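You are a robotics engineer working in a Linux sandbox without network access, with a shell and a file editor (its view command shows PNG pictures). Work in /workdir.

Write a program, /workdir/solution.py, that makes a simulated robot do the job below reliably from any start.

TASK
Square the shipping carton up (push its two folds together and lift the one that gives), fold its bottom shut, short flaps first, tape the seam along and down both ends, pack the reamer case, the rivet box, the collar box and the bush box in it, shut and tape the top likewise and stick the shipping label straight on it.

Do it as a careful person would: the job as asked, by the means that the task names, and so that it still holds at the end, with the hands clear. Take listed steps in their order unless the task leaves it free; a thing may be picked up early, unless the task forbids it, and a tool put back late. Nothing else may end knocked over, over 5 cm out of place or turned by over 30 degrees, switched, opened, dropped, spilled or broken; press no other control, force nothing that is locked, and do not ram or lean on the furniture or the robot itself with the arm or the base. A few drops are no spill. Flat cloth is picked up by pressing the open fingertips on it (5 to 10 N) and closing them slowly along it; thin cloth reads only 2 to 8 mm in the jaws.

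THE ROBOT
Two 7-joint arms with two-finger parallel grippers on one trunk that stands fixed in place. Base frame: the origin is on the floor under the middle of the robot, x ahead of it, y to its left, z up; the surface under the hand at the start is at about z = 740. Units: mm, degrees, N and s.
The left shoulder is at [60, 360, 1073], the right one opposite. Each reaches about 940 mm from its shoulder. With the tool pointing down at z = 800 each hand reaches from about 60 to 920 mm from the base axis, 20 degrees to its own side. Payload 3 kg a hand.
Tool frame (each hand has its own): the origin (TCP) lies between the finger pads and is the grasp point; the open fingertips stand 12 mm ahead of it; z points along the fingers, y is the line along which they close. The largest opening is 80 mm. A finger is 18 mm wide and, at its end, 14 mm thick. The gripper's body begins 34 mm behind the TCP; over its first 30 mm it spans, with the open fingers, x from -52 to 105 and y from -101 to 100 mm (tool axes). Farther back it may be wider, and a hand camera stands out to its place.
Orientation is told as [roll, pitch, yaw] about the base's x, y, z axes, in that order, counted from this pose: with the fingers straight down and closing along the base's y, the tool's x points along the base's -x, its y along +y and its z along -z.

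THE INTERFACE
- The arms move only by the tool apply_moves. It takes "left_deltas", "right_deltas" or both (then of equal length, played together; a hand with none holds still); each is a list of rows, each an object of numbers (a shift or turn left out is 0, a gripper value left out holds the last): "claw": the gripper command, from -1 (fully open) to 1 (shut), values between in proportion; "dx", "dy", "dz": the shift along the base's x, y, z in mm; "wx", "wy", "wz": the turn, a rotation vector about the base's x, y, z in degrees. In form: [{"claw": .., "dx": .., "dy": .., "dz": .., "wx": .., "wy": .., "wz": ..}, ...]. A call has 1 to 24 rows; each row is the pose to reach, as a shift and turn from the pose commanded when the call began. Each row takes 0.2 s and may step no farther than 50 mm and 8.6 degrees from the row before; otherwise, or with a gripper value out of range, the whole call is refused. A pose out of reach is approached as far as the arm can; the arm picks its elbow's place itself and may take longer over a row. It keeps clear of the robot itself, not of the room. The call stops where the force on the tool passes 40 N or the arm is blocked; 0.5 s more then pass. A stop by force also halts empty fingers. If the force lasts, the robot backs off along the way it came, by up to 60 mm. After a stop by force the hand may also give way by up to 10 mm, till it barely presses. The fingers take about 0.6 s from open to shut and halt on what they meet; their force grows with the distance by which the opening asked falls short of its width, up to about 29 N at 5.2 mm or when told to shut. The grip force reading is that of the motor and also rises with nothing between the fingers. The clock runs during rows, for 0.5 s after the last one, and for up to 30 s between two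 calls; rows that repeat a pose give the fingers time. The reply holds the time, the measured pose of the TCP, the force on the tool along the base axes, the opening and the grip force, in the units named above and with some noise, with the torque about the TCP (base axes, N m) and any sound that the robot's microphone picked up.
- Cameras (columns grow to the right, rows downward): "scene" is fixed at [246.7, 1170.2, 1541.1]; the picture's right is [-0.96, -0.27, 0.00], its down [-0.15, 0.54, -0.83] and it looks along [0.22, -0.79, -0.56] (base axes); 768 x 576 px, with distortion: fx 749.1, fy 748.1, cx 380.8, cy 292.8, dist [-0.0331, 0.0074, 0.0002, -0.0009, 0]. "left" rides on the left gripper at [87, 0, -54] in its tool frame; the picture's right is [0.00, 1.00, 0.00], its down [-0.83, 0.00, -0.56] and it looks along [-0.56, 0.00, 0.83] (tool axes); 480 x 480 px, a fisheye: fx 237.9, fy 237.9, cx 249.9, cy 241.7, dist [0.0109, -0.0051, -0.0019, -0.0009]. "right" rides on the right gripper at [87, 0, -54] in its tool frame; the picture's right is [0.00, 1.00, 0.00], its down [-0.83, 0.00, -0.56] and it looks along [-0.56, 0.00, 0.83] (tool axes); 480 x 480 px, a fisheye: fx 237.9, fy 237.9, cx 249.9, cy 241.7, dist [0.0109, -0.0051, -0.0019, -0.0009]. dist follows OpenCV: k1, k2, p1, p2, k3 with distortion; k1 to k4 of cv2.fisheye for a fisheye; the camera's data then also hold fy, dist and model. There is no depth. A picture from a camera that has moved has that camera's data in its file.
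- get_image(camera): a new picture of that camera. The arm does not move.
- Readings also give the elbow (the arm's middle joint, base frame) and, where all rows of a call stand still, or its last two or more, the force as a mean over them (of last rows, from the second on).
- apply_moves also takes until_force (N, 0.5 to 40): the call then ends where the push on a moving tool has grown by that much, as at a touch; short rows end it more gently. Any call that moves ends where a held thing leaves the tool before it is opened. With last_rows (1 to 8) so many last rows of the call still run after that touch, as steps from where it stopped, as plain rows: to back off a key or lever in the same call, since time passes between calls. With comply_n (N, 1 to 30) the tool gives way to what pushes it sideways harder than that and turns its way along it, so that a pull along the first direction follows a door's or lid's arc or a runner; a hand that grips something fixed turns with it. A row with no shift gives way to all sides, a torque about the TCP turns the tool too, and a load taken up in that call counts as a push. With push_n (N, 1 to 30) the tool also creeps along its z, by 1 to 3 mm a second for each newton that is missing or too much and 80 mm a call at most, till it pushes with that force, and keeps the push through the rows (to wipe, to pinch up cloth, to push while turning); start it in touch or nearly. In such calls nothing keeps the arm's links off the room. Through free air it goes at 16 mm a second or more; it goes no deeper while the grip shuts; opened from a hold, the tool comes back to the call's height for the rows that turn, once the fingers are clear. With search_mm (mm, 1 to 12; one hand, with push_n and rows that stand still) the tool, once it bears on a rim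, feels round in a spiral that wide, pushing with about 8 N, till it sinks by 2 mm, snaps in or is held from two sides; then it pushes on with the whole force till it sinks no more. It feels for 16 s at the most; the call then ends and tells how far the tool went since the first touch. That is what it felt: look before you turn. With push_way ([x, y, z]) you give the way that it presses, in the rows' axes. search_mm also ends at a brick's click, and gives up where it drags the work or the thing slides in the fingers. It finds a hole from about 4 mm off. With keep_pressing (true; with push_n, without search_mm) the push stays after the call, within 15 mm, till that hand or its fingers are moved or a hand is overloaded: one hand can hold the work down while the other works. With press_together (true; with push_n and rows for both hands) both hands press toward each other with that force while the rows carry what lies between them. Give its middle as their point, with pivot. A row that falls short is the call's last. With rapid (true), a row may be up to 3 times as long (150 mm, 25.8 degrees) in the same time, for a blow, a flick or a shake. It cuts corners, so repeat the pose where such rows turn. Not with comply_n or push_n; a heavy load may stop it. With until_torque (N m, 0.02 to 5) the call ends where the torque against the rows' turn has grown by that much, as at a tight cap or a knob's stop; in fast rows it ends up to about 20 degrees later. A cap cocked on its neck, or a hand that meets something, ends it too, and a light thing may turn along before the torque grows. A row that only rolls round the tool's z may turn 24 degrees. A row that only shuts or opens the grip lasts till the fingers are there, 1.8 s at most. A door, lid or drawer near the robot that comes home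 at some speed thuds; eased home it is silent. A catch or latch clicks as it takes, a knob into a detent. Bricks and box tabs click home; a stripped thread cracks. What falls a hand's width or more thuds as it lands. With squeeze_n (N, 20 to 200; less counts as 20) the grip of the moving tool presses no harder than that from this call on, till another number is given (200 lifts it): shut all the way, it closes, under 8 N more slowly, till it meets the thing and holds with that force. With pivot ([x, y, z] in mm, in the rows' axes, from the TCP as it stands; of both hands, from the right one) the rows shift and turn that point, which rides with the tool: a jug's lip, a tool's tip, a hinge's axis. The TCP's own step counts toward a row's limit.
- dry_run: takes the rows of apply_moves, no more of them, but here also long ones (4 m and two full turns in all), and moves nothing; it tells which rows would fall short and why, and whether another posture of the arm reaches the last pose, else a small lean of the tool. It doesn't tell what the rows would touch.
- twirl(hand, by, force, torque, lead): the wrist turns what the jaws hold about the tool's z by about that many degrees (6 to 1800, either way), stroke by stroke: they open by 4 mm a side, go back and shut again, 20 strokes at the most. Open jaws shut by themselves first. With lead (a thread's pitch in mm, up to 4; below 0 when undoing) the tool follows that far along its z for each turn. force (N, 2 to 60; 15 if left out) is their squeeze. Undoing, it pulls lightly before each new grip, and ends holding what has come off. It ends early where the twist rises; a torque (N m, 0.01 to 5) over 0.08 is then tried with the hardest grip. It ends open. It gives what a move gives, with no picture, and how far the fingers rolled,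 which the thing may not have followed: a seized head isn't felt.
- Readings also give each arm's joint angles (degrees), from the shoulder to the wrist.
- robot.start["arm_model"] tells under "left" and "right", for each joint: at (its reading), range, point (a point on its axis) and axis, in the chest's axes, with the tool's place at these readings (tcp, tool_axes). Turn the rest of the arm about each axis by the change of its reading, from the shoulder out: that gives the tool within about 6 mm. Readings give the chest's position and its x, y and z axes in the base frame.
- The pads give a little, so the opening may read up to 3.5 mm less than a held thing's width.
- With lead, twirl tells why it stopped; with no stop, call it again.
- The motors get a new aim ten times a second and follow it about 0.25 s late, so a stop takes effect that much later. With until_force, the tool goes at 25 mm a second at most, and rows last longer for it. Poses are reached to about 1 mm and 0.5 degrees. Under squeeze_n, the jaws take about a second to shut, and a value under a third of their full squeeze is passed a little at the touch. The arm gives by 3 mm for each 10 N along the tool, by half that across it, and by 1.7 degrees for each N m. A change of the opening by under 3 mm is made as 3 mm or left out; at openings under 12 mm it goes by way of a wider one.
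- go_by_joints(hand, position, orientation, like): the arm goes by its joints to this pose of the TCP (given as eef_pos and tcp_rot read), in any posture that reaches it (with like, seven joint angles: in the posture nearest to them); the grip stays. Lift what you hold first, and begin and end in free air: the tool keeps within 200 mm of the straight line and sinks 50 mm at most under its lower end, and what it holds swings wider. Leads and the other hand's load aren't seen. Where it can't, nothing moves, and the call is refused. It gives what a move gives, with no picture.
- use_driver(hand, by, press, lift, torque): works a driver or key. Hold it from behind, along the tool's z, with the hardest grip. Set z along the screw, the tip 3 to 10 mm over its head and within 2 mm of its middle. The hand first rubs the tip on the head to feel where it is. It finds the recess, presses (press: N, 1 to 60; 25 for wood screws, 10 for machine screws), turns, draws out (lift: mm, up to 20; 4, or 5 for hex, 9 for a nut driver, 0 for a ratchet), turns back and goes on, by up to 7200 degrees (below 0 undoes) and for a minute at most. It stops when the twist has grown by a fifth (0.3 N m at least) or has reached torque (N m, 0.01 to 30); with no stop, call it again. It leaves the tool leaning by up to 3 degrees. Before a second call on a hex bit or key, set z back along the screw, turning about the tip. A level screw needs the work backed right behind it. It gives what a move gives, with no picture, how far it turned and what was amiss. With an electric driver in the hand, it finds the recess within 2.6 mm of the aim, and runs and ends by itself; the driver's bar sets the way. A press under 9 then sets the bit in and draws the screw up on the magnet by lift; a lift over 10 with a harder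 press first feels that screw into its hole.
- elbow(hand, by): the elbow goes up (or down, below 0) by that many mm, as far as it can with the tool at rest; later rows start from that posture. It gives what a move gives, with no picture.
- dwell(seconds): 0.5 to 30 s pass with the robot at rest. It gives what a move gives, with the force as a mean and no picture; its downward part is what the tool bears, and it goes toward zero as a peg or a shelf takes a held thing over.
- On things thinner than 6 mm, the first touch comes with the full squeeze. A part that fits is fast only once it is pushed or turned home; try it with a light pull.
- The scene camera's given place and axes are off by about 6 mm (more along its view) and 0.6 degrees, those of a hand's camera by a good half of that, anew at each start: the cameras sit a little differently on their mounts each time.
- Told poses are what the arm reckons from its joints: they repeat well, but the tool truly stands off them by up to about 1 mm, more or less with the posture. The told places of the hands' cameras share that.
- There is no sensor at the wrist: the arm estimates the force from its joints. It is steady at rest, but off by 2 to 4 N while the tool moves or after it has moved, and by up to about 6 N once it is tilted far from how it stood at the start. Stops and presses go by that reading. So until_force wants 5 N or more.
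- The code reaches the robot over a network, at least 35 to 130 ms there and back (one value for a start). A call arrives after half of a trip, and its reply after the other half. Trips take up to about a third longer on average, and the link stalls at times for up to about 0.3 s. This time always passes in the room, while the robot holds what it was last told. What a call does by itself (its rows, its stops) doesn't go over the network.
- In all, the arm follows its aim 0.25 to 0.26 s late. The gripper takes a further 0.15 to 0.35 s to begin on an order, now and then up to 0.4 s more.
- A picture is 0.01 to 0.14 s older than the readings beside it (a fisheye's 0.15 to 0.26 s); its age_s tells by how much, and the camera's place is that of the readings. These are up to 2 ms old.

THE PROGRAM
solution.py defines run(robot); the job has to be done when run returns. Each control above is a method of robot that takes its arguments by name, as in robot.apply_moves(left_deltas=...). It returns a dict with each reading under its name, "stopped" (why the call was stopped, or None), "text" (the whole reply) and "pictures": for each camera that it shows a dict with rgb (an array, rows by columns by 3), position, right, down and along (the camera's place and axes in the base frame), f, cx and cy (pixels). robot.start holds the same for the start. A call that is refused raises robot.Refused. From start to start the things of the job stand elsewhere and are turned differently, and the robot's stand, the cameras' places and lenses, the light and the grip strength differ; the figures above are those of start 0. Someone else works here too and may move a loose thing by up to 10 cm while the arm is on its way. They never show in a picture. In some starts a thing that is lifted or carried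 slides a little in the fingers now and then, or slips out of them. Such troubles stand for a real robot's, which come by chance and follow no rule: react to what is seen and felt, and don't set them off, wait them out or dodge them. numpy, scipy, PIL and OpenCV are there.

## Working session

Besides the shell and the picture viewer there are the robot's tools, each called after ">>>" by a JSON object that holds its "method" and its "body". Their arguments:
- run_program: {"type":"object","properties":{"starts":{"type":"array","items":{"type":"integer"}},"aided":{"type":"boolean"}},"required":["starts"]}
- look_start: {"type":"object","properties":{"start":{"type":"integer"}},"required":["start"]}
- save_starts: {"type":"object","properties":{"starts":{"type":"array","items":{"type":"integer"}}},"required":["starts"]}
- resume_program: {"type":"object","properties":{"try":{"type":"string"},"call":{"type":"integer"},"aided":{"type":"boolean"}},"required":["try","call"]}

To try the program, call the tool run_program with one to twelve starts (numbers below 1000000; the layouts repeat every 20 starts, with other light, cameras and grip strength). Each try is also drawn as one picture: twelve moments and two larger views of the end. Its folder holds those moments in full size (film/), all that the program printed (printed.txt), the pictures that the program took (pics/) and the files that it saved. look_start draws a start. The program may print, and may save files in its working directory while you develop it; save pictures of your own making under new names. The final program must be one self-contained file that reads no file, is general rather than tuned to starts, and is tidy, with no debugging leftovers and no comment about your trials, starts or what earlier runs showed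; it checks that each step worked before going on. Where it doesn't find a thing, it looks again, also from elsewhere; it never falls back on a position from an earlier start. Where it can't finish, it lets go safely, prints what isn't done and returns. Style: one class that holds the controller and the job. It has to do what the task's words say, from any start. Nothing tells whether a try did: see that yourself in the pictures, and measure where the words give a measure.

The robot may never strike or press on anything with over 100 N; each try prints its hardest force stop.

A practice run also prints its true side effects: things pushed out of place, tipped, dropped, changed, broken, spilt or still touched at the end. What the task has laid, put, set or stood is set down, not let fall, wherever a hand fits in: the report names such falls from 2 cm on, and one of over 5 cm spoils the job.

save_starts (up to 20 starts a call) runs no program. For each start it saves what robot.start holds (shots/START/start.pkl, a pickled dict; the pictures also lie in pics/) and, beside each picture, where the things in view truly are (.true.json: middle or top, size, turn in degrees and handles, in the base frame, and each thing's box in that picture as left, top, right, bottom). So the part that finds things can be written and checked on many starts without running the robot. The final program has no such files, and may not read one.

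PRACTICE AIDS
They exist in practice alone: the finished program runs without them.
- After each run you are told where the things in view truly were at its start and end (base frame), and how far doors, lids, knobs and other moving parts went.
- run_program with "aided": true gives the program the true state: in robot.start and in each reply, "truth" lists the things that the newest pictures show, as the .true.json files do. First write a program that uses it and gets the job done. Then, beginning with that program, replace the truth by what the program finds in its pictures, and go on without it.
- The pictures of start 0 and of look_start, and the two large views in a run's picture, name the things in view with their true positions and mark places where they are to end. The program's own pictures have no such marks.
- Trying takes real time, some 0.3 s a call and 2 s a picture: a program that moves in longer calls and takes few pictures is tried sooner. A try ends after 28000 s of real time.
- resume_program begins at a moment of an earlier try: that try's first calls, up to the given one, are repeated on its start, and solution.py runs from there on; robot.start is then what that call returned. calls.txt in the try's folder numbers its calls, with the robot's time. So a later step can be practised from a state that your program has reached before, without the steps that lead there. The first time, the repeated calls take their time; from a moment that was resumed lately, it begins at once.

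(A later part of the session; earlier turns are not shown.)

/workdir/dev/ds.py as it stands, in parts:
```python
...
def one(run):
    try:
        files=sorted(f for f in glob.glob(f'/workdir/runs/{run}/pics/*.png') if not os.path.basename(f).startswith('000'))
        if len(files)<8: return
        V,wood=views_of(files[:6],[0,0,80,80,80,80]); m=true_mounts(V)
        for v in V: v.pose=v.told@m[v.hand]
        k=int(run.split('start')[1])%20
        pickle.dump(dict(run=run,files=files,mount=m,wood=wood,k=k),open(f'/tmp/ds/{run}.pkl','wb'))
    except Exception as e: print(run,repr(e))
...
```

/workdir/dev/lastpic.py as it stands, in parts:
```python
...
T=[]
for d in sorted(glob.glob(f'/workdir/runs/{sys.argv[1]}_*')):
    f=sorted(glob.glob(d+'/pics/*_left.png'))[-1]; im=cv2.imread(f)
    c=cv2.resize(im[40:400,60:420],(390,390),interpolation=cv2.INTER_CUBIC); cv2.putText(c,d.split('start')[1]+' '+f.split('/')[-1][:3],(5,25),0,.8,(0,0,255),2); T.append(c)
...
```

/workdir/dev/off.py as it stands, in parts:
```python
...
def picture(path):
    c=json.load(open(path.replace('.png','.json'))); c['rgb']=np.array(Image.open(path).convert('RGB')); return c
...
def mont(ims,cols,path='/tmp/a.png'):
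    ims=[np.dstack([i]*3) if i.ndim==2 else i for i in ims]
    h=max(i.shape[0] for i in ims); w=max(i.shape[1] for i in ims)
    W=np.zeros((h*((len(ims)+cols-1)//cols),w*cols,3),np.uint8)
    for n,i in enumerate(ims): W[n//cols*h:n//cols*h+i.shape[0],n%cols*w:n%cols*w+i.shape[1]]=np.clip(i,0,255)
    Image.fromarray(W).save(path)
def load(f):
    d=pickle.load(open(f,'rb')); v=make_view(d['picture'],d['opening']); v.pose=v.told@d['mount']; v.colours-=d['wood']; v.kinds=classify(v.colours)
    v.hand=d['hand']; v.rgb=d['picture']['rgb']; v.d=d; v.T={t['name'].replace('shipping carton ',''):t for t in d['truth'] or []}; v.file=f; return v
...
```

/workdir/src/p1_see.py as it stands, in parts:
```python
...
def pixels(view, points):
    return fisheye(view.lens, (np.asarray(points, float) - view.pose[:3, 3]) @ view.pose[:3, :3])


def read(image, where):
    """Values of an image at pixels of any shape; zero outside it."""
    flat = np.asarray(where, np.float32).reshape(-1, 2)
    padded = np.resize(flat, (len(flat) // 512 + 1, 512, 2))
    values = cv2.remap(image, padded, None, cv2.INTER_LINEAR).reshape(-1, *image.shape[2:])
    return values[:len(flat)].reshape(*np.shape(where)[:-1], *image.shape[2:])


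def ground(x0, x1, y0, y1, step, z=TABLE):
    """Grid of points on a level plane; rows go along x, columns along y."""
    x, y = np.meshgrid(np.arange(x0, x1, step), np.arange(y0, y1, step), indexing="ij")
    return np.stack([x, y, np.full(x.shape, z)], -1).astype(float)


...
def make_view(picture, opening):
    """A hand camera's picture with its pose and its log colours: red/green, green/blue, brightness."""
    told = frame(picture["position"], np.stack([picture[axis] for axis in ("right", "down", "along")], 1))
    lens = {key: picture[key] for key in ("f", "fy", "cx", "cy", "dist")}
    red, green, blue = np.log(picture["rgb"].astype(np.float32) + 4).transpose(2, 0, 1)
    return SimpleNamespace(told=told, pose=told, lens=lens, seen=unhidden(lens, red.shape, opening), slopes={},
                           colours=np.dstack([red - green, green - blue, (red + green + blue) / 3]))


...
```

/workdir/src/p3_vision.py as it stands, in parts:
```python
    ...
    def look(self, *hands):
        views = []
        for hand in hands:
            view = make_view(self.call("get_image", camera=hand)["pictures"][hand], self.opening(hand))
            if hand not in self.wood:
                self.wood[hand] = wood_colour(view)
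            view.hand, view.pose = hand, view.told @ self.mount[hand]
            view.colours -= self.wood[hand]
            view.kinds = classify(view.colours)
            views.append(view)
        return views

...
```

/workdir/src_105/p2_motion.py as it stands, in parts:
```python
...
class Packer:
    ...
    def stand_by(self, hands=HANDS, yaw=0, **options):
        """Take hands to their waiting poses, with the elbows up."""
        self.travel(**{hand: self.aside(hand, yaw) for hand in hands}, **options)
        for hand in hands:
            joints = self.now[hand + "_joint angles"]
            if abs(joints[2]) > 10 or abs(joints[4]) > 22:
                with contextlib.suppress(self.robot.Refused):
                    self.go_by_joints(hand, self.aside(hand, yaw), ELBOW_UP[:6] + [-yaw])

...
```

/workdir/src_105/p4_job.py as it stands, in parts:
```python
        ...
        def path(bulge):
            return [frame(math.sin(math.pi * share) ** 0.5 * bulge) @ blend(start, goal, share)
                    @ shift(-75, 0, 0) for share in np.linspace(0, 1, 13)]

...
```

View /tmp/e106.png

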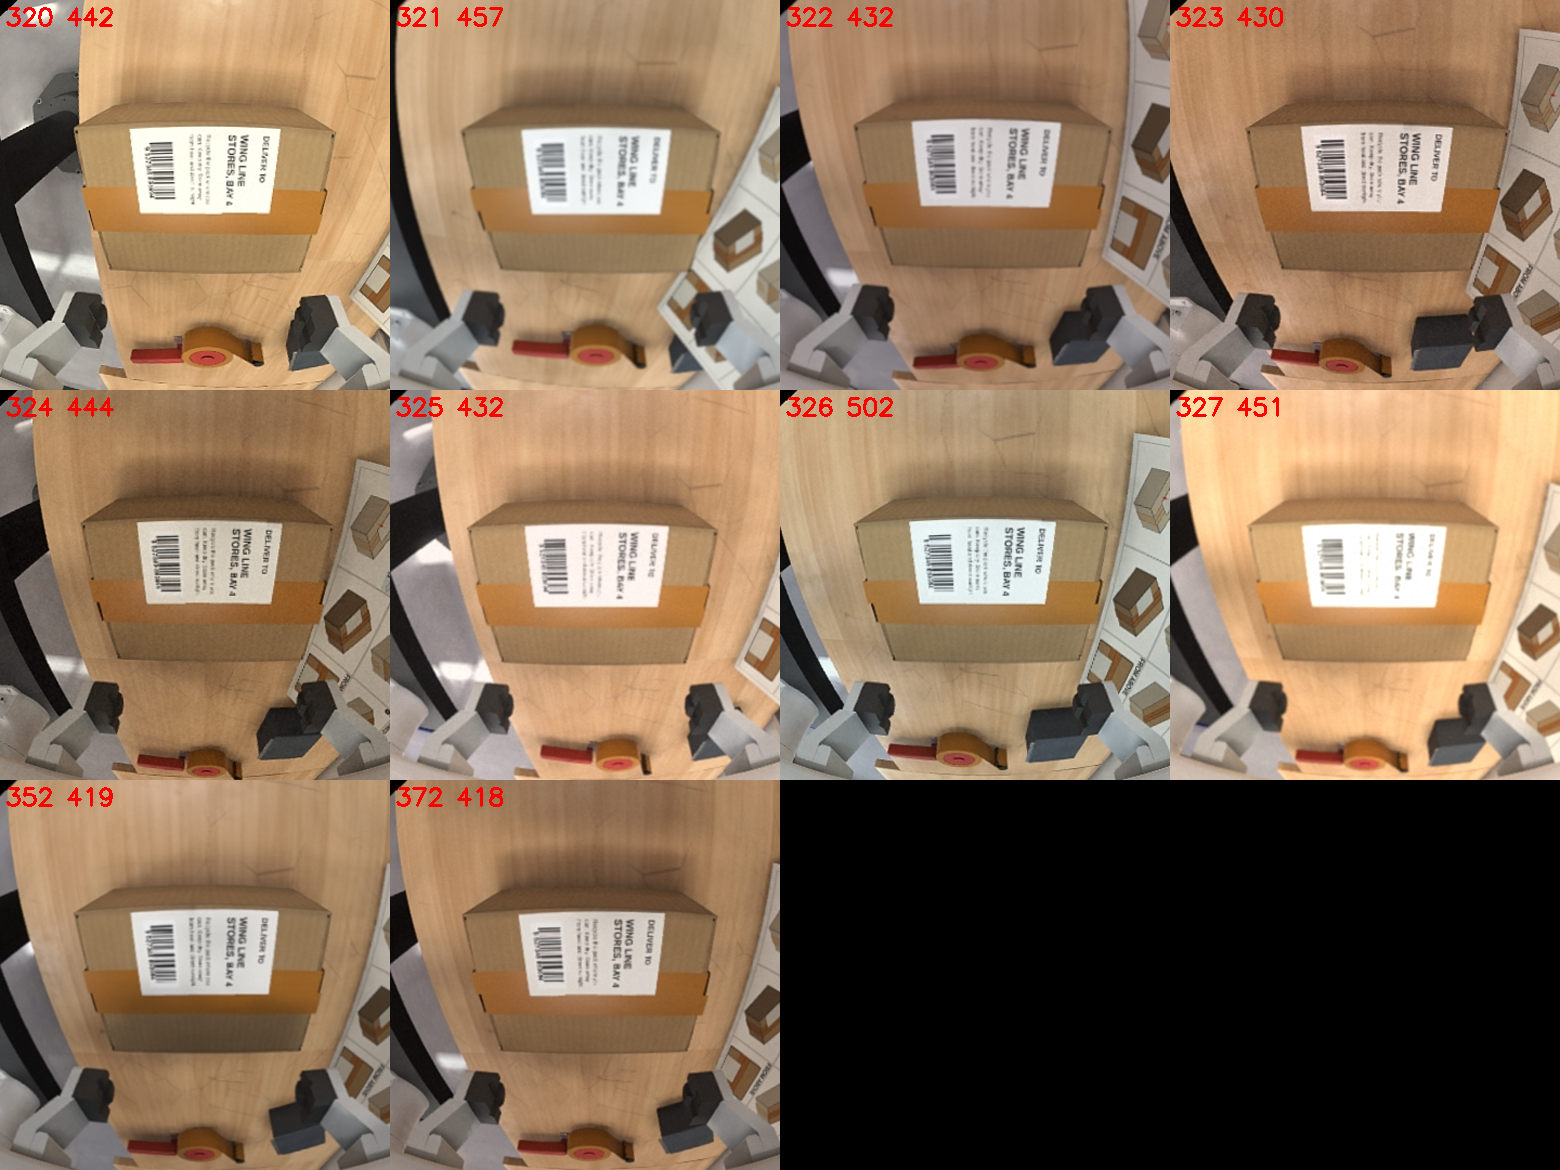

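```bash
cd /workdir/dev; for r in 321 327 320; do echo $r; grep dwell ../runs/106_start$r/calls.txt | tr '\n' ';'; echo; done; python3 - <<'E'
from off import *
ims=[]
for r in (321,327,320):
    d=f'/workdir/runs/106_start{r}/'; calls=[l.split() for l in open(d+'calls.txt') if l[0].isdigit()]
    files=sorted(f for f in glob.glob(d+'pics/*.png') if not os.path.basename(f).startswith('000'))
    gi=[int(c[0]) for c in calls if c[3]=='get_image']; assert len(gi)==len(files)
    dw=[int(c[0]) for i,c in enumerate(calls) if c[3]=='dwell' and any(x[3]=='go_by_joints' for x in calls[i+3:i+9]) and not any(x[3]=='get_image' for x in calls[i:i+8])]
    print(r,dw); k=dw[0]
    before=[f for g,f in zip(gi,files) if g<k and 'left' in f][-1]; after=[f for g,f in zip(gi,files) if g>k and 'left' in f][:4]
    c=np.array(picture(before)['position'])
    for f in [before]+after:
        p=picture(f); v=make_view(p,70); g=ground(c[0]-150,c[0]+200,c[1]-175,c[1]+175,1.15,774)[::-1,::-1]
        im=np.ascontiguousarray(read(p['rgb'],pixels(v,g))); cv2.putText(im,f'{r} '+os.path.basename(f)[:3],(4,14),0,.5,(255,255,0)); ims.append(im)
mont(ims,5)
# contents: last left picture before the top is folded
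T=[]
for d in sorted(glob.glob('/workdir/runs/106_*')):
    fs=sorted(glob.glob(d+'/pics/*_left.png'))[-14:]; best=None
    for f in fs:
        p=picture(f)
        if p['position'][2]<1080 and abs(p['position'][1])<330 and p['position'][2]>960: best=(best or [])+[f]
    T.append([os.path.basename(f)[:3] for f in best]); print(d[-3:],T[-1])
E
```

```text
321
74 163.6 s dwell;124 280.9 s dwell;141 314.4 s dwell;152 337.8 s dwell;218 481.6 s dwell;312 686.8 s dwell;330 720.8 s dwell;341 744.5 s dwell;
327
71 154.4 s dwell;122 275.3 s dwell;140 309.3 s dwell;151 332.6 s dwell;219 478.6 s dwell;307 670.8 s dwell;325 705.0 s dwell;336 728.4 s dwell;
320
20 43.0 s dwell;79 167.1 s dwell;130 283.4 s dwell;147 314.9 s dwell;158 337.4 s dwell;298 644.1 s dwell;316 677.4 s dwell;327 700.1 s dwell;
321 [218]
327 [219]
320 [20]
320 ['273', '290', '309', '324', '442']
321 ['287', '306', '322', '338', '457']
322 ['247', '263', '267', '284', '300', '316', '318', '336', '388', '432']
323 ['238', '247', '265', '282', '298', '314', '316', '335', '387', '430']
324 ['258', '276', '293', '295', '312', '327', '329', '348', '400', '444']
325 ['248', '264', '282', '284', '301', '317', '319', '337', '388', '432']
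326 ['325', '327', '343', '364', '368', '385', '387', '406', '458', '502']
327 ['270', '289', '304', '320', '336', '338', '357', '407', '451']
352 ['234', '251', '255', '272', '287', '303', '305', '323', '375', '419']
372 ['234', '252', '255', '272', '287', '303', '305', '324', '374', '418']
```

View /tmp/a.png

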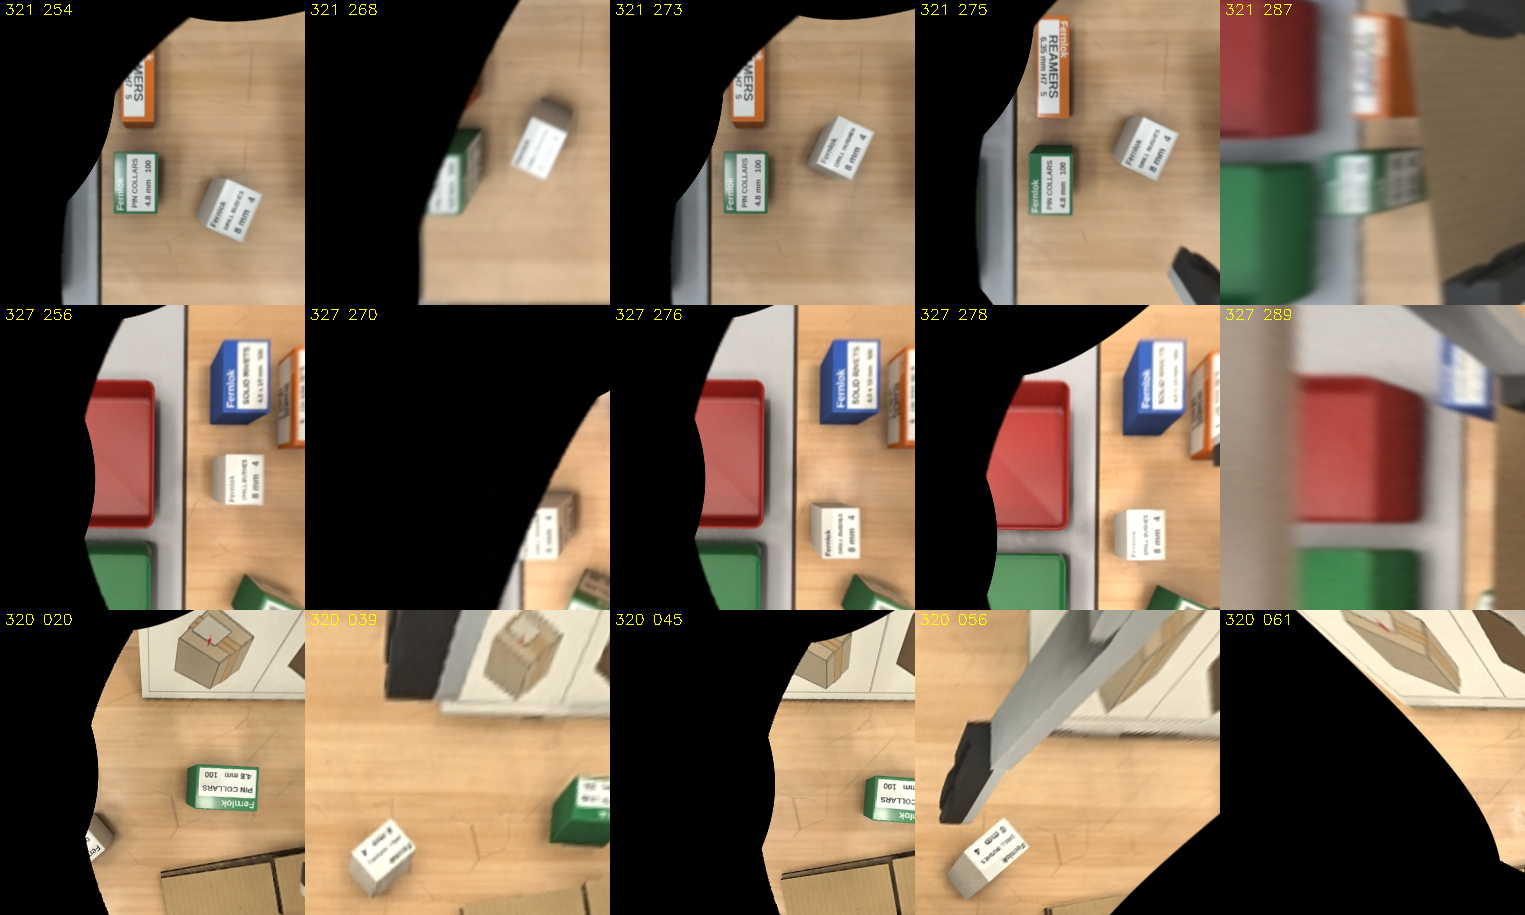

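```bash
cd /workdir/dev; cat > inside.py <<'E'
from off import *
T=[]
for d in sorted(glob.glob(f'/workdir/runs/{sys.argv[1]}_*')):
    fs=sorted(glob.glob(d+'/pics/*_left.png'))
    f=fs[-int(sys.argv[2])]; im=np.ascontiguousarray(picture(f)['rgb'][20:400,50:430]); cv2.putText(im,d[-3:]+' '+os.path.basename(f)[:3],(4,20),0,.7,(255,255,0),2); T.append(im)
mont(T,4)
E
python3 inside.py 106 5
```

```text
(no output)
```

View /tmp/a.png

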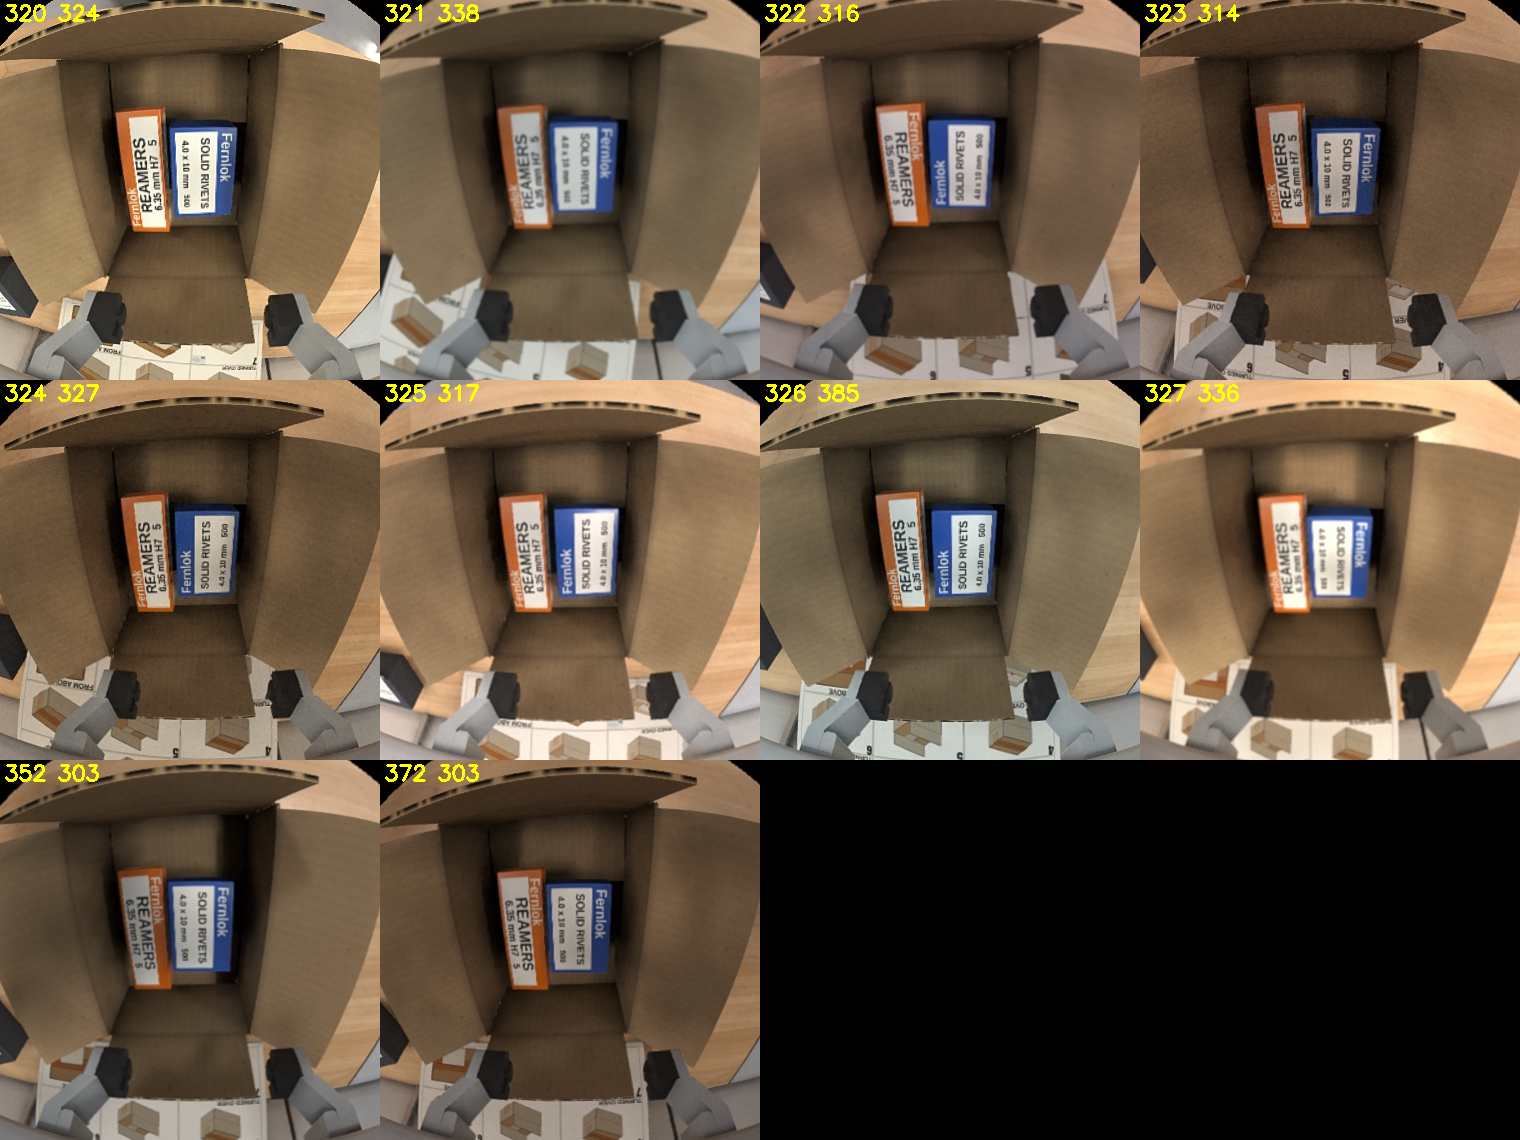

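```bash
cd /workdir/dev; cat > inside2.py <<'E'
from off import *
T=[]
for d in sorted(glob.glob(f'/workdir/runs/{sys.argv[1]}_*')):
    fs=sorted(glob.glob(d+'/pics/*_left.png')); P=[json.load(open(f.replace('.png','.json')))['position'] for f in fs]
    ref=P[-5]; over=[f for f,p in zip(fs,P) if 975<p[2]<1040 and np.hypot(p[0]-ref[0]-85,p[1]-ref[1])<135 and int(os.path.basename(f)[:3])>200 and f<=fs[-5]]
    print(d[-3:],[os.path.basename(f)[:3] for f in over])
    f=over[-3]; im=np.ascontiguousarray(picture(f)['rgb'][20:400,50:430]); cv2.putText(im,d[-3:]+' '+os.path.basename(f)[:3],(4,20),0,.7,(255,255,0),2); T.append(im)
mont(T,4)
E
python3 inside2.py 106
```

```text
320 ['273', '290', '309', '324']
321 ['287', '306', '322', '338']
322 ['263', '284', '300', '316']
323 ['265', '282', '298', '314']
324 ['276', '293', '312', '327']
325 ['264', '282', '301', '317']
326 ['280', '308', '325', '343', '368', '385']
327 ['289', '304', '320', '336']
352 ['251', '272', '287', '303']
372 ['252', '272', '287', '303']
```

View /tmp/a.png

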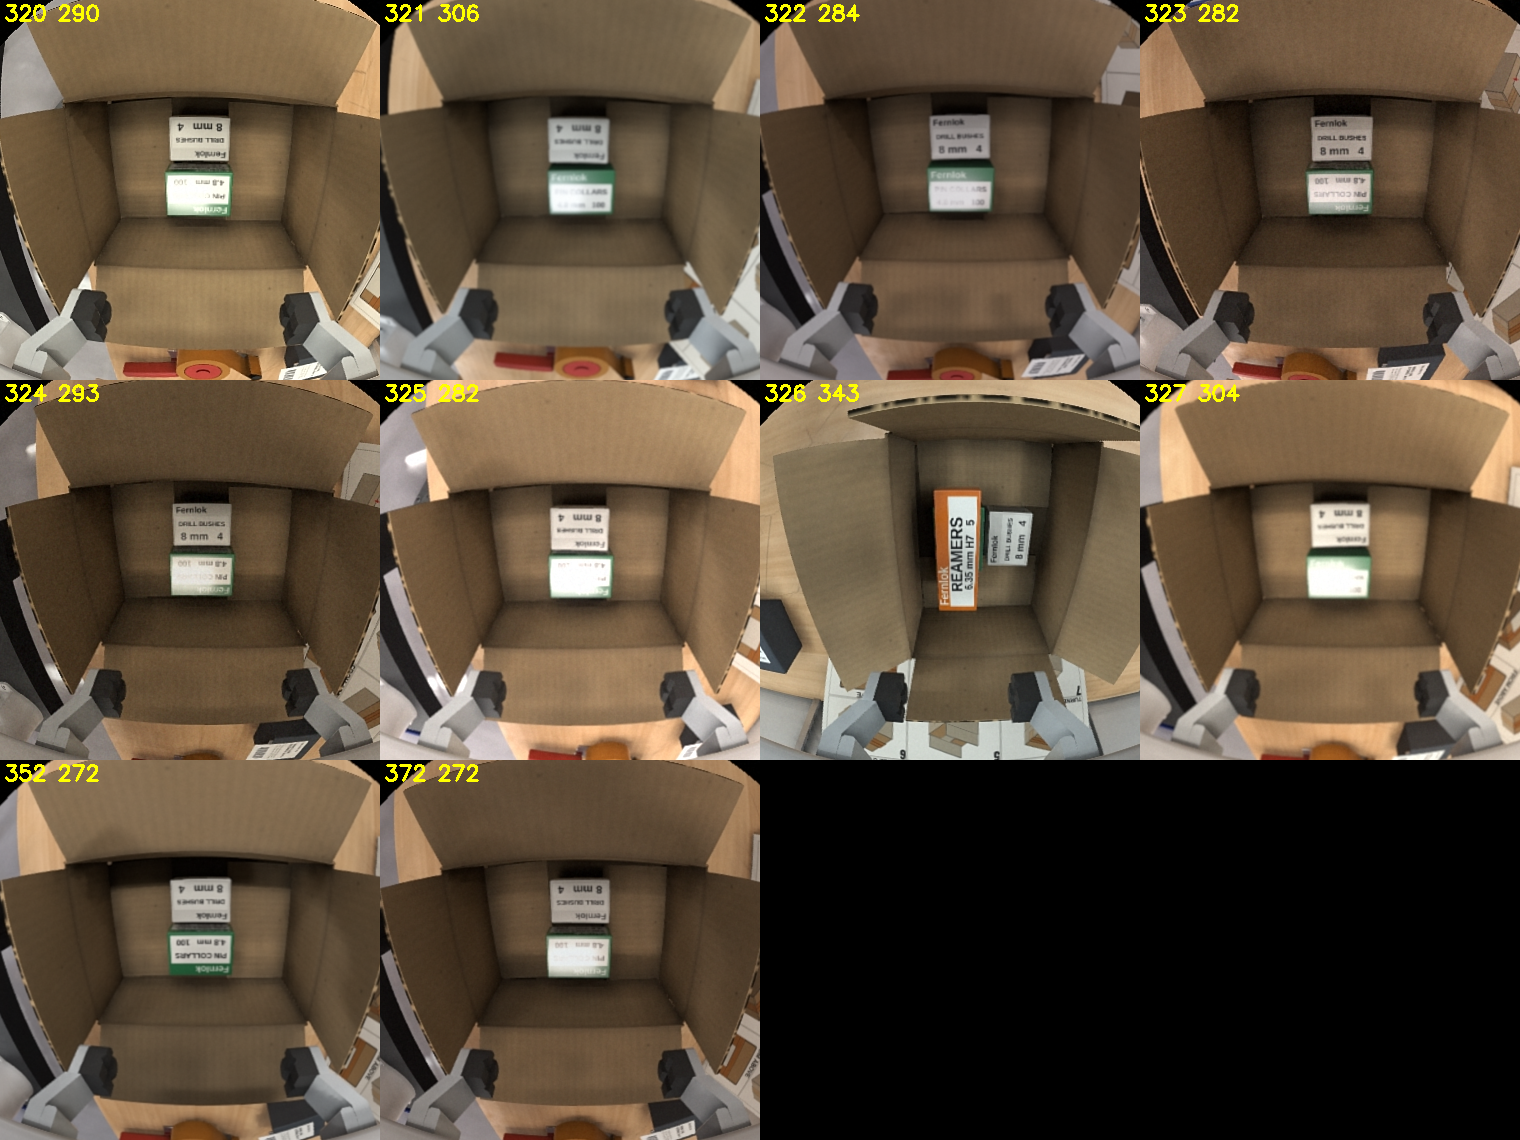

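>>> {"method": "run_program", "body": {"starts": [328,329,350,351,353,354,355,356,357,358,359]}}

```text
start 328: the program ran to its end; ended at 842 s after 391 calls; force stops 0; side effects: none; picture: runs/107_start328/film.png
truly, at the start (base frame, mm): shipping carton middle [409.0, -21.0, 742.0], turned -1.0 degrees; reamer case middle [549.0, 213.0, 752.0], turned 46.0 degrees; shipping carton inside top [408.0, -66.0, 818.0], turned -1.0 degrees; rivet box middle [367.0, 171.0, 758.0], turned 75.0 degrees; collar box middle [485.0, 438.0, 758.0], turned -164.0 degrees; bush box middle [439.0, 277.0, 757.0], turned -52.0 degrees; shipping label middle [677.0, -275.0, 815.0], turned -101.0 degrees; label feeder middle [702.0, -280.0, 777.0], turned -101.0 degrees; shipping carton right bottom flap middle [587.0, -110.0, 744.0], turned to -0.0 degrees (shut 90.0, open 0.0); shipping carton back bottom flap middle [556.0, -113.0, 751.0], turned to 0.0 degrees (shut 90.0, open 0.0); shipping carton back top flap middle [561.0, 64.0, 751.0], turned to 0.0 degrees (shut 90.0, open 0.0); shipping carton front top flap middle [411.0, 68.0, 742.0], turned to 0.0 degrees (shut 90.0, open 0.0); shipping carton left top flap middle [380.0, 64.0, 748.0], turned to 0.0 degrees (shut 90.0, open 0.0); shipping carton back wall middle [558.0, -25.0, 751.0], turned to 178.0 degrees (shut 90.0, open 0.0); leaflet middle [780.0, 52.0, 873.0], turned -88.0 degrees; shipping carton left wall middle [379.0, -20.0, 748.0], turned to 2.0 degrees (shut 90.0, open 0.0)
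truly, at the end (base frame, mm): shipping carton middle [508.0, 190.0, 792.0], turned 5.0 degrees; shipping label middle [512.0, 153.0, 845.0], turned -85.0 degrees; red tape gun middle [435.0, -385.0, 769.0], turned 12.0 degrees; label feeder middle [702.0, -280.0, 777.0], turned -101.0 degrees; shipping carton front top flap middle [512.0, 152.0, 843.0], turned to 90.2 degrees (shut 90.0, open 0.0); shipping carton back top flap middle [521.0, 75.0, 843.0], turned to 89.9 degrees (shut 90.0, open 0.0); shipping carton back wall middle [524.0, 37.0, 792.0], turned to 91.3 degrees (shut 90.0, open 0.0); shipping carton left top flap middle [448.0, 108.0, 839.0], turned to 89.9 degrees (shut 90.0, open 0.0); red tray middle [547.0, 700.0, 757.0], turned -90.0 degrees; shipping carton right top flap middle [585.0, 118.0, 839.0], turned to 89.9 degrees (shut 90.0, open 0.0); green tray middle [342.0, 703.0, 757.0], turned -90.0 degrees; shipping carton left wall middle [410.0, 104.0, 792.0], turned to 88.7 degrees (shut 90.0, open 0.0); shipping carton back bottom flap middle [521.0, 75.0, 742.0], turned to 90.0 degrees (shut 90.0, open 0.0); shipping carton right wall middle [623.0, 122.0, 792.0], turned to 88.7 degrees (shut 90.0, open 0.0)
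truly, parts that move: shipping carton right bottom flap turns from 90 (shut) to 0 (open) degrees: -0 at the start, -0.1 to 103.1 on the way, 89.7 at the end; shipping carton back bottom flap turns from 90 (shut) to 0 (open) degrees: 0 at the start, -89.1 to 90.3 on the way, 90 at the end; shipping carton back top flap turns from 90 (shut) to 0 (open) degrees: 0 at the start, -88.3 to 90.3 on the way, 89.9 at the end; shipping carton front top flap turns from 90 (shut) to 0 (open) degrees: 0 at the start, -89.2 to 90.3 on the way, 90.2 at the end; shipping carton left top flap turns from 90 (shut) to 0 (open) degrees: 0 at the start, -1.8 to 101.7 on the way, 89.9 at the end; shipping carton back wall turns from 90 (shut) to 0 (open) degrees: 178 at the start, 45.4 to 178 on the way, 91.3 at the end; shipping carton left wall turns from 90 (shut) to 0 (open) degrees: 2 at the start, 2 to 134.6 on the way, 88.7 at the end; shipping carton front bottom flap turns from 90 (shut) to 0 (open) degrees: 0 at the start, -89.8 to 90.3 on the way, 90 at the end
The carton is packed, taped and labelled.

start 329: the program ran to its end; ended at 1154 s after 578 calls; force stops 0; side effects: none; picture: runs/107_start329/film.png
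truly, at the start (base frame, mm): shipping carton middle [475.0, -37.0, 742.0], turned -83.0 degrees; reamer case middle [626.0, 129.0, 752.0], turned -179.0 degrees; shipping carton inside top [431.0, -42.0, 818.0], turned -83.0 degrees; rivet box middle [529.0, 349.0, 758.0], turned 178.0 degrees; collar box middle [534.0, 244.0, 758.0], turned -62.0 degrees; bush box middle [415.0, 234.0, 757.0], turned 104.0 degrees; shipping label middle [795.0, -364.0, 815.0], turned -70.0 degrees; shipping carton back top flap middle [581.0, -175.0, 751.0], turned to 0.0 degrees (shut 90.0, open 0.0); shipping carton back wall middle [493.0, -186.0, 751.0], turned to 178.0 degrees (shut 90.0, open 0.0); shipping carton front top flap middle [563.0, -26.0, 742.0], turned to 0.0 degrees (shut 90.0, open 0.0); shipping carton back bottom flap middle [405.0, -196.0, 751.0], turned to 0.0 degrees (shut 90.0, open 0.0); shipping carton left top flap middle [556.0, 3.0, 748.0], turned to 0.0 degrees (shut 90.0, open 0.0); label feeder middle [819.0, -355.0, 777.0], turned -70.0 degrees; red tape gun middle [502.0, -456.0, 769.0], turned -20.0 degrees; shipping carton left wall middle [472.0, -7.0, 748.0], turned to 2.0 degrees (shut 90.0, open 0.0); shipping carton front bottom flap middle [387.0, -47.0, 742.0], turned to 0.0 degrees (shut 90.0, open 0.0)
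truly, at the end (base frame, mm): shipping carton middle [559.0, 81.0, 792.0], turned -1.0 degrees; shipping label middle [559.0, 41.0, 846.0], turned -91.0 degrees; red tape gun middle [499.0, -454.0, 769.0], turned -19.0 degrees; shipping carton front top flap middle [558.0, 43.0, 843.0], turned to 90.0 degrees (shut 90.0, open 0.0); shipping carton back top flap middle [562.0, -35.0, 843.0], turned to 89.8 degrees (shut 90.0, open 0.0); shipping carton back wall middle [561.0, -73.0, 792.0], turned to 92.4 degrees (shut 90.0, open 0.0); shipping carton left top flap middle [491.0, 7.0, 839.0], turned to 89.7 degrees (shut 90.0, open 0.0); green tray middle [442.0, 603.0, 757.0], turned -90.0 degrees; shipping carton left wall middle [453.0, 6.0, 792.0], turned to 87.6 degrees (shut 90.0, open 0.0); shipping carton right top flap middle [628.0, 1.0, 839.0], turned to 89.7 degrees (shut 90.0, open 0.0); red tray middle [647.0, 600.0, 757.0], turned -90.0 degrees; label feeder middle [819.0, -355.0, 777.0], turned -70.0 degrees
truly, parts that move: shipping carton back top flap turns from 90 (shut) to 0 (open) degrees: 0 at the start, -89.2 to 90.1 on the way, 89.8 at the end; shipping carton back wall turns from 90 (shut) to 0 (open) degrees: 178 at the start, 45.3 to 178 on the way, 92.4 at the end; shipping carton front top flap turns from 90 (shut) to 0 (open) degrees: 0 at the start, -89.8 to 90.1 on the way, 90 at the end; shipping carton back bottom flap turns from 90 (shut) to 0 (open) degrees: 0 at the start, -90.7 to 90.1 on the way, 90 at the end; shipping carton left top flap turns from 90 (shut) to 0 (open) degrees: 0 at the start, -1.3 to 102.9 on the way, 89.7 at the end; shipping carton left wall turns from 90 (shut) to 0 (open) degrees: 2 at the start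, 2 to 134.7 on the way, 87.6 at the end; shipping carton front bottom flap turns from 90 (shut) to 0 (open) degrees: 0 at the start, -90.6 to 90.1 on the way, 90 at the end; shipping carton left bottom flap turns from 90 (shut) to 0 (open) degrees: 0 at the start, 0 to 102.8 on the way, 89.7 at the end
Trouble: the tape gun has slid in the fingers
Trouble: the tape gun has slid in the fingers
Trouble: stopped in row 9 (right hand): the held thing left the tool
Trouble: the tape gun has slid in the fingers
The carton is packed, taped and labelled.

start 350: the program ran to its end; ended at 906 s after 430 calls; force stops 0; side effects: none; picture: runs/107_start350/film.png
truly, at the start (base frame, mm): shipping carton middle [547.0, -24.0, 742.0], turned -138.0 degrees; reamer case middle [553.0, 458.0, 752.0], turned -26.0 degrees; shipping carton inside top [517.0, 10.0, 818.0], turned -138.0 degrees; rivet box middle [421.0, 272.0, 758.0], turned 112.0 degrees; collar box middle [565.0, 241.0, 758.0], turned 65.0 degrees; bush box middle [425.0, 373.0, 757.0], turned 178.0 degrees; shipping label middle [730.0, -305.0, 815.0], turned -105.0 degrees; shipping carton back wall middle [436.0, -124.0, 751.0], turned to 178.0 degrees (shut 90.0, open 0.0); shipping carton back bottom flap middle [376.0, -58.0, 751.0], turned to 0.0 degrees (shut 90.0, open 0.0); shipping carton left wall middle [570.0, -3.0, 748.0], turned to 2.0 degrees (shut 90.0, open 0.0); shipping carton front bottom flap middle [488.0, 42.0, 742.0], turned to 0.0 degrees (shut 90.0, open 0.0); shipping carton right wall middle [413.0, -144.0, 744.0], turned to 2.0 degrees (shut 90.0, open 0.0); shipping carton left bottom flap middle [513.0, 60.0, 748.0], turned to 0.0 degrees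 (shut 90.0, open 0.0); shipping carton back top flap middle [496.0, -190.0, 751.0], turned to 0.0 degrees (shut 90.0, open 0.0); shipping carton right bottom flap middle [357.0, -81.0, 744.0], turned to -0.0 degrees (shut 90.0, open 0.0); shipping carton front top flap middle [607.0, -90.0, 742.0], turned to 0.0 degrees (shut 90.0, open 0.0)
truly, at the end (base frame, mm): shipping carton middle [562.0, 133.0, 792.0], turned -3.0 degrees; shipping label middle [567.0, 94.0, 845.0], turned -93.0 degrees; red tape gun middle [505.0, -389.0, 769.0], turned 1.0 degrees; shipping carton front top flap middle [560.0, 95.0, 843.0], turned to 90.2 degrees (shut 90.0, open 0.0); shipping carton back top flap middle [563.0, 17.0, 843.0], turned to 89.9 degrees (shut 90.0, open 0.0); shipping carton back wall middle [561.0, -21.0, 792.0], turned to 92.4 degrees (shut 90.0, open 0.0); shipping carton left top flap middle [493.0, 61.0, 839.0], turned to 89.9 degrees (shut 90.0, open 0.0); label feeder middle [755.0, -311.0, 777.0], turned -105.0 degrees; shipping carton left wall middle [455.0, 61.0, 792.0], turned to 87.6 degrees (shut 90.0, open 0.0); shipping carton right top flap middle [630.0, 51.0, 839.0], turned to 89.9 degrees (shut 90.0, open 0.0); green tray middle [442.0, 703.0, 757.0], turned -90.0 degrees; shipping carton back bottom flap middle [563.0, 17.0, 742.0], turned to 90.0 degrees (shut 90.0, open 0.0)
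truly, parts that move: shipping carton back wall turns from 90 (shut) to 0 (open) degrees: 178 at the start, 45 to 178 on the way, 92.4 at the end; shipping carton back bottom flap turns from 90 (shut) to 0 (open) degrees: 0 at the start, -89.8 to 90.3 on the way, 90 at the end; shipping carton left wall turns from 90 (shut) to 0 (open) degrees: 2 at the start, 2 to 135 on the way, 87.6 at the end; shipping carton front bottom flap turns from 90 (shut) to 0 (open) degrees: 0 at the start, -90.6 to 90.3 on the way, 90 at the end; shipping carton right wall turns from 90 (shut) to 0 (open) degrees: 2 at the start, 2 to 135 on the way, 87.6 at the end; shipping carton left bottom flap turns from 90 (shut) to 0 (open) degrees: 0 at the start, 0 to 103.1 on the way, 89.7 at the end; shipping carton back top flap turns from 90 (shut) to 0 (open) degrees: 0 at the start, -88.7 to 90.3 on the way, 89.9 at the end; shipping carton right bottom flap turns from 90 (shut) to 0 (open) degrees: -0 at the start, -0 to 102.7 on the way, 89.7 at the end
Trouble: stopped in row 8 (left hand): the held thing left the tool
Trouble: stopped in row 6 (left hand): the held thing left the tool
The carton is packed, taped and labelled.

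start 351: the program ran to its end; ended at 800 s after 376 calls; force stops 0; side effects: none; picture: runs/107_start351/film.png
truly, at the start (base frame, mm): shipping carton middle [616.0, -34.0, 742.0], turned -63.0 degrees; reamer case middle [616.0, 282.0, 752.0], turned -1.0 degrees; shipping carton inside top [577.0, -54.0, 818.0], turned -63.0 degrees; rivet box middle [434.0, 351.0, 758.0], turned -25.0 degrees; collar box middle [737.0, 242.0, 758.0], turned 79.0 degrees; bush box middle [646.0, 155.0, 757.0], turned -19.0 degrees; shipping label middle [801.0, -379.0, 815.0], turned -80.0 degrees; shipping carton back bottom flap middle [606.0, -207.0, 751.0], turned to 0.0 degrees (shut 90.0, open 0.0); shipping carton right bottom flap middle [623.0, -232.0, 744.0], turned to -0.0 degrees (shut 90.0, open 0.0); shipping carton back wall middle [685.0, -167.0, 751.0], turned to 178.0 degrees (shut 90.0, open 0.0); shipping carton right wall middle [699.0, -194.0, 744.0], turned to 2.0 degrees (shut 90.0, open 0.0); shipping carton back top flap middle [764.0, -126.0, 751.0], turned to -0.0 degrees (shut 90.0, open 0.0); label feeder middle [827.0, -375.0, 777.0], turned -80.0 degrees; shipping carton front bottom flap middle [537.0, -74.0, 742.0], turned to 0.0 degrees (shut 90.0, open 0.0); shipping carton left bottom flap middle [527.0, -46.0, 748.0], turned to 0.0 degrees (shut 90.0, open 0.0); red tape gun middle [554.0, -508.0, 769.0], turned -13.0 degrees
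truly, at the end (base frame, mm): shipping carton middle [557.0, 83.0, 792.0], turned 0.0 degrees; shipping label middle [559.0, 43.0, 845.0], turned -89.0 degrees; red tape gun middle [552.0, -505.0, 769.0], turned -12.0 degrees; shipping carton front top flap middle [557.0, 45.0, 843.0], turned to 90.0 degrees (shut 90.0, open 0.0); shipping carton back top flap middle [560.0, -33.0, 843.0], turned to 89.7 degrees (shut 90.0, open 0.0); shipping carton back wall middle [560.0, -71.0, 792.0], turned to 91.4 degrees (shut 90.0, open 0.0); shipping carton left top flap middle [490.0, 7.0, 839.0], turned to 89.7 degrees (shut 90.0, open 0.0); green tray middle [492.0, 603.0, 757.0], turned -90.0 degrees; shipping carton right top flap middle [627.0, 5.0, 839.0], turned to 89.7 degrees (shut 90.0, open 0.0); shipping carton left wall middle [452.0, 6.0, 792.0], turned to 88.6 degrees (shut 90.0, open 0.0)
truly, parts that move: shipping carton back bottom flap turns from 90 (shut) to 0 (open) degrees: 0 at the start, -89.7 to 90.1 on the way, 90 at the end; shipping carton right bottom flap turns from 90 (shut) to 0 (open) degrees: -0 at the start, -0.1 to 101.8 on the way, 89.7 at the end; shipping carton back wall turns from 90 (shut) to 0 (open) degrees: 178 at the start, 45 to 178 on the way, 91.4 at the end; shipping carton right wall turns from 90 (shut) to 0 (open) degrees: 2 at the start, 2 to 135 on the way, 88.6 at the end; shipping carton back top flap turns from 90 (shut) to 0 (open) degrees: -0 at the start, -88.3 to 90.1 on the way, 89.7 at the end; shipping carton front bottom flap turns from 90 (shut) to 0 (open) degrees: 0 at the start, -89.7 to 90.1 on the way, 90 at the end; shipping carton left bottom flap turns from 90 (shut) to 0 (open) degrees: 0 at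 the start, 0 to 102.4 on the way, 89.7 at the end; shipping carton left wall turns from 90 (shut) to 0 (open) degrees: 2 at the start, 2 to 135 on the way, 88.6 at the end
Trouble: the fingers missed the reamer case
The carton is packed, taped and labelled.

start 353: the program ran to its end; ended at 837 s after 400 calls; force stops 0; side effects: none; picture: runs/107_start353/film.png
truly, at the start (base frame, mm): shipping carton middle [522.0, 33.0, 742.0], turned -101.0 degrees; reamer case middle [537.0, 205.0, 752.0], turned 18.0 degrees; shipping carton inside top [478.0, 41.0, 818.0], turned -101.0 degrees; rivet box middle [309.0, 338.0, 758.0], turned -95.0 degrees; collar box middle [494.0, 333.0, 758.0], turned 39.0 degrees; bush box middle [392.0, 192.0, 757.0], turned 166.0 degrees; shipping label middle [685.0, -335.0, 815.0], turned -115.0 degrees; shipping carton back top flap middle [581.0, -131.0, 751.0], turned to 0.0 degrees (shut 90.0, open 0.0); shipping carton back wall middle [494.0, -115.0, 751.0], turned to 178.0 degrees (shut 90.0, open 0.0); shipping carton right top flap middle [571.0, -160.0, 744.0], turned to -0.0 degrees (shut 90.0, open 0.0); shipping carton right wall middle [488.0, -144.0, 744.0], turned to 2.0 degrees (shut 90.0, open 0.0); shipping carton back bottom flap middle [406.0, -98.0, 751.0], turned to 0.0 degrees (shut 90.0, open 0.0); shipping carton front top flap middle [609.0, 16.0, 742.0], turned to 0.0 degrees (shut 90.0, open 0.0); shipping carton right bottom flap middle [405.0, -128.0, 744.0], turned to -0.0 degrees (shut 90.0, open 0.0); leaflet middle [777.0, 2.0, 873.0], turned -94.0 degrees; shipping carton left top flap middle [611.0, 46.0, 748.0], turned to 0.0 degrees (shut 90.0, open 0.0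)
truly, at the end (base frame, mm): shipping carton middle [504.0, 130.0, 792.0], turned -1.0 degrees; shipping label middle [502.0, 92.0, 845.0], turned -91.0 degrees; red tape gun middle [408.0, -360.0, 769.0], turned 7.0 degrees; shipping carton front top flap middle [504.0, 92.0, 843.0], turned to 90.2 degrees (shut 90.0, open 0.0); label feeder middle [709.0, -346.0, 777.0], turned -115.0 degrees; shipping carton back top flap middle [505.0, 15.0, 843.0], turned to 89.9 degrees (shut 90.0, open 0.0); shipping carton back wall middle [504.0, -23.0, 792.0], turned to 91.2 degrees (shut 90.0, open 0.0); shipping carton left top flap middle [436.0, 55.0, 839.0], turned to 89.9 degrees (shut 90.0, open 0.0); red tray middle [547.0, 650.0, 757.0], turned -90.0 degrees; shipping carton right top flap middle [573.0, 52.0, 839.0], turned to 89.9 degrees (shut 90.0, open 0.0); green tray middle [342.0, 653.0, 757.0], turned -90.0 degrees; shipping carton left wall middle [397.0, 55.0, 792.0], turned to 88.8 degrees (shut 90.0, open 0.0)
truly, parts that move: shipping carton back top flap turns from 90 (shut) to 0 (open) degrees: 0 at the start, -87.7 to 90.3 on the way, 89.9 at the end; shipping carton back wall turns from 90 (shut) to 0 (open) degrees: 178 at the start, 45 to 178 on the way, 91.2 at the end; shipping carton right top flap turns from 90 (shut) to 0 (open) degrees: -0 at the start, -0 to 98.9 on the way, 89.9 at the end; shipping carton right wall turns from 90 (shut) to 0 (open) degrees: 2 at the start, 2 to 135 on the way, 88.8 at the end; shipping carton back bottom flap turns from 90 (shut) to 0 (open) degrees: 0 at the start, -90 to 90.3 on the way, 90 at the end; shipping carton front top flap turns from 90 (shut) to 0 (open) degrees: 0 at the start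, -89.5 to 90.3 on the way, 90.2 at the end; shipping carton right bottom flap turns from 90 (shut) to 0 (open) degrees: -0 at the start, -0 to 104 on the way, 89.7 at the end; shipping carton left top flap turns from 90 (shut) to 0 (open) degrees: 0 at the start, -1.5 to 102.5 on the way, 89.9 at the end
The carton is packed, taped and labelled.

start 354: the program ran to its end; ended at 893 s after 406 calls; force stops 0; side effects: none; picture: runs/107_start354/film.png
truly, at the start (base frame, mm): shipping carton middle [377.0, -59.0, 742.0], turned -89.0 degrees; reamer case middle [457.0, 288.0, 752.0], turned -137.0 degrees; shipping carton inside top [333.0, -60.0, 818.0], turned -89.0 degrees; rivet box middle [578.0, 226.0, 758.0], turned -101.0 degrees; collar box middle [308.0, 158.0, 758.0], turned -179.0 degrees; bush box middle [329.0, 259.0, 757.0], turned 126.0 degrees; shipping label middle [651.0, -352.0, 815.0], turned -121.0 degrees; leaflet middle [734.0, 62.0, 873.0], turned -91.0 degrees; label feeder middle [674.0, -366.0, 777.0], turned -121.0 degrees; shipping carton back top flap middle [469.0, -207.0, 751.0], turned to 0.0 degrees (shut 90.0, open 0.0); shipping carton right top flap middle [465.0, -238.0, 744.0], turned to -0.0 degrees (shut 90.0, open 0.0); red tape gun middle [412.0, -432.0, 769.0], turned 13.0 degrees; shipping carton back wall middle [380.0, -209.0, 751.0], turned to 178.0 degrees (shut 90.0, open 0.0); shipping carton right wall middle [380.0, -239.0, 744.0], turned to 2.0 degrees (shut 90.0, open 0.0); shipping carton front top flap middle [466.0, -58.0, 742.0], turned to 0.0 degrees (shut 90.0, open 0.0); shipping carton left top flap middle [462.0, -28.0, 748.0], turned to 0.0 degrees (shut 90.0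, open 0.0)
truly, at the end (base frame, mm): shipping carton middle [475.0, 147.0, 792.0], turned -1.0 degrees; shipping label middle [477.0, 106.0, 845.0], turned -91.0 degrees; red tape gun middle [411.0, -431.0, 769.0], turned 14.0 degrees; label feeder middle [674.0, -366.0, 777.0], turned -121.0 degrees; shipping carton front top flap middle [474.0, 109.0, 843.0], turned to 90.2 degrees (shut 90.0, open 0.0); red tray middle [547.0, 600.0, 757.0], turned -90.0 degrees; shipping carton back top flap middle [476.0, 32.0, 843.0], turned to 89.9 degrees (shut 90.0, open 0.0); shipping carton back wall middle [475.0, -7.0, 792.0], turned to 91.5 degrees (shut 90.0, open 0.0); shipping carton left top flap middle [407.0, 72.0, 839.0], turned to 89.8 degrees (shut 90.0, open 0.0); shipping carton right top flap middle [544.0, 68.0, 839.0], turned to 89.8 degrees (shut 90.0, open 0.0); shipping carton right wall middle [582.0, 68.0, 792.0], turned to 88.5 degrees (shut 90.0, open 0.0); shipping carton left wall middle [368.0, 72.0, 792.0], turned to 88.5 degrees (shut 90.0, open 0.0)
truly, parts that move: shipping carton back top flap turns from 90 (shut) to 0 (open) degrees: 0 at the start, -88.3 to 90.3 on the way, 89.9 at the end; shipping carton right top flap turns from 90 (shut) to 0 (open) degrees: -0 at the start, -0.3 to 96.4 on the way, 89.8 at the end; shipping carton back wall turns from 90 (shut) to 0 (open) degrees: 178 at the start, 45.1 to 178 on the way, 91.5 at the end; shipping carton right wall turns from 90 (shut) to 0 (open) degrees: 2 at the start, 2 to 134.9 on the way, 88.5 at the end; shipping carton front top flap turns from 90 (shut) to 0 (open) degrees: 0 at the start, -89.2 to 90.3 on the way, 90.2 at the end; shipping carton left top flap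 turns from 90 (shut) to 0 (open) degrees: 0 at the start, 0 to 101.6 on the way, 89.8 at the end; shipping carton back bottom flap turns from 90 (shut) to 0 (open) degrees: 0 at the start, -89.8 to 90.2 on the way, 90 at the end; shipping carton right bottom flap turns from 90 (shut) to 0 (open) degrees: -0 at the start, -0 to 102.8 on the way, 89.7 at the end
The carton is packed, taped and labelled.

start 355: the program ran to its end; ended at 1002 s after 491 calls; force stops 1, the hardest at 40 N; side effects: none; picture: runs/107_start355/film.png
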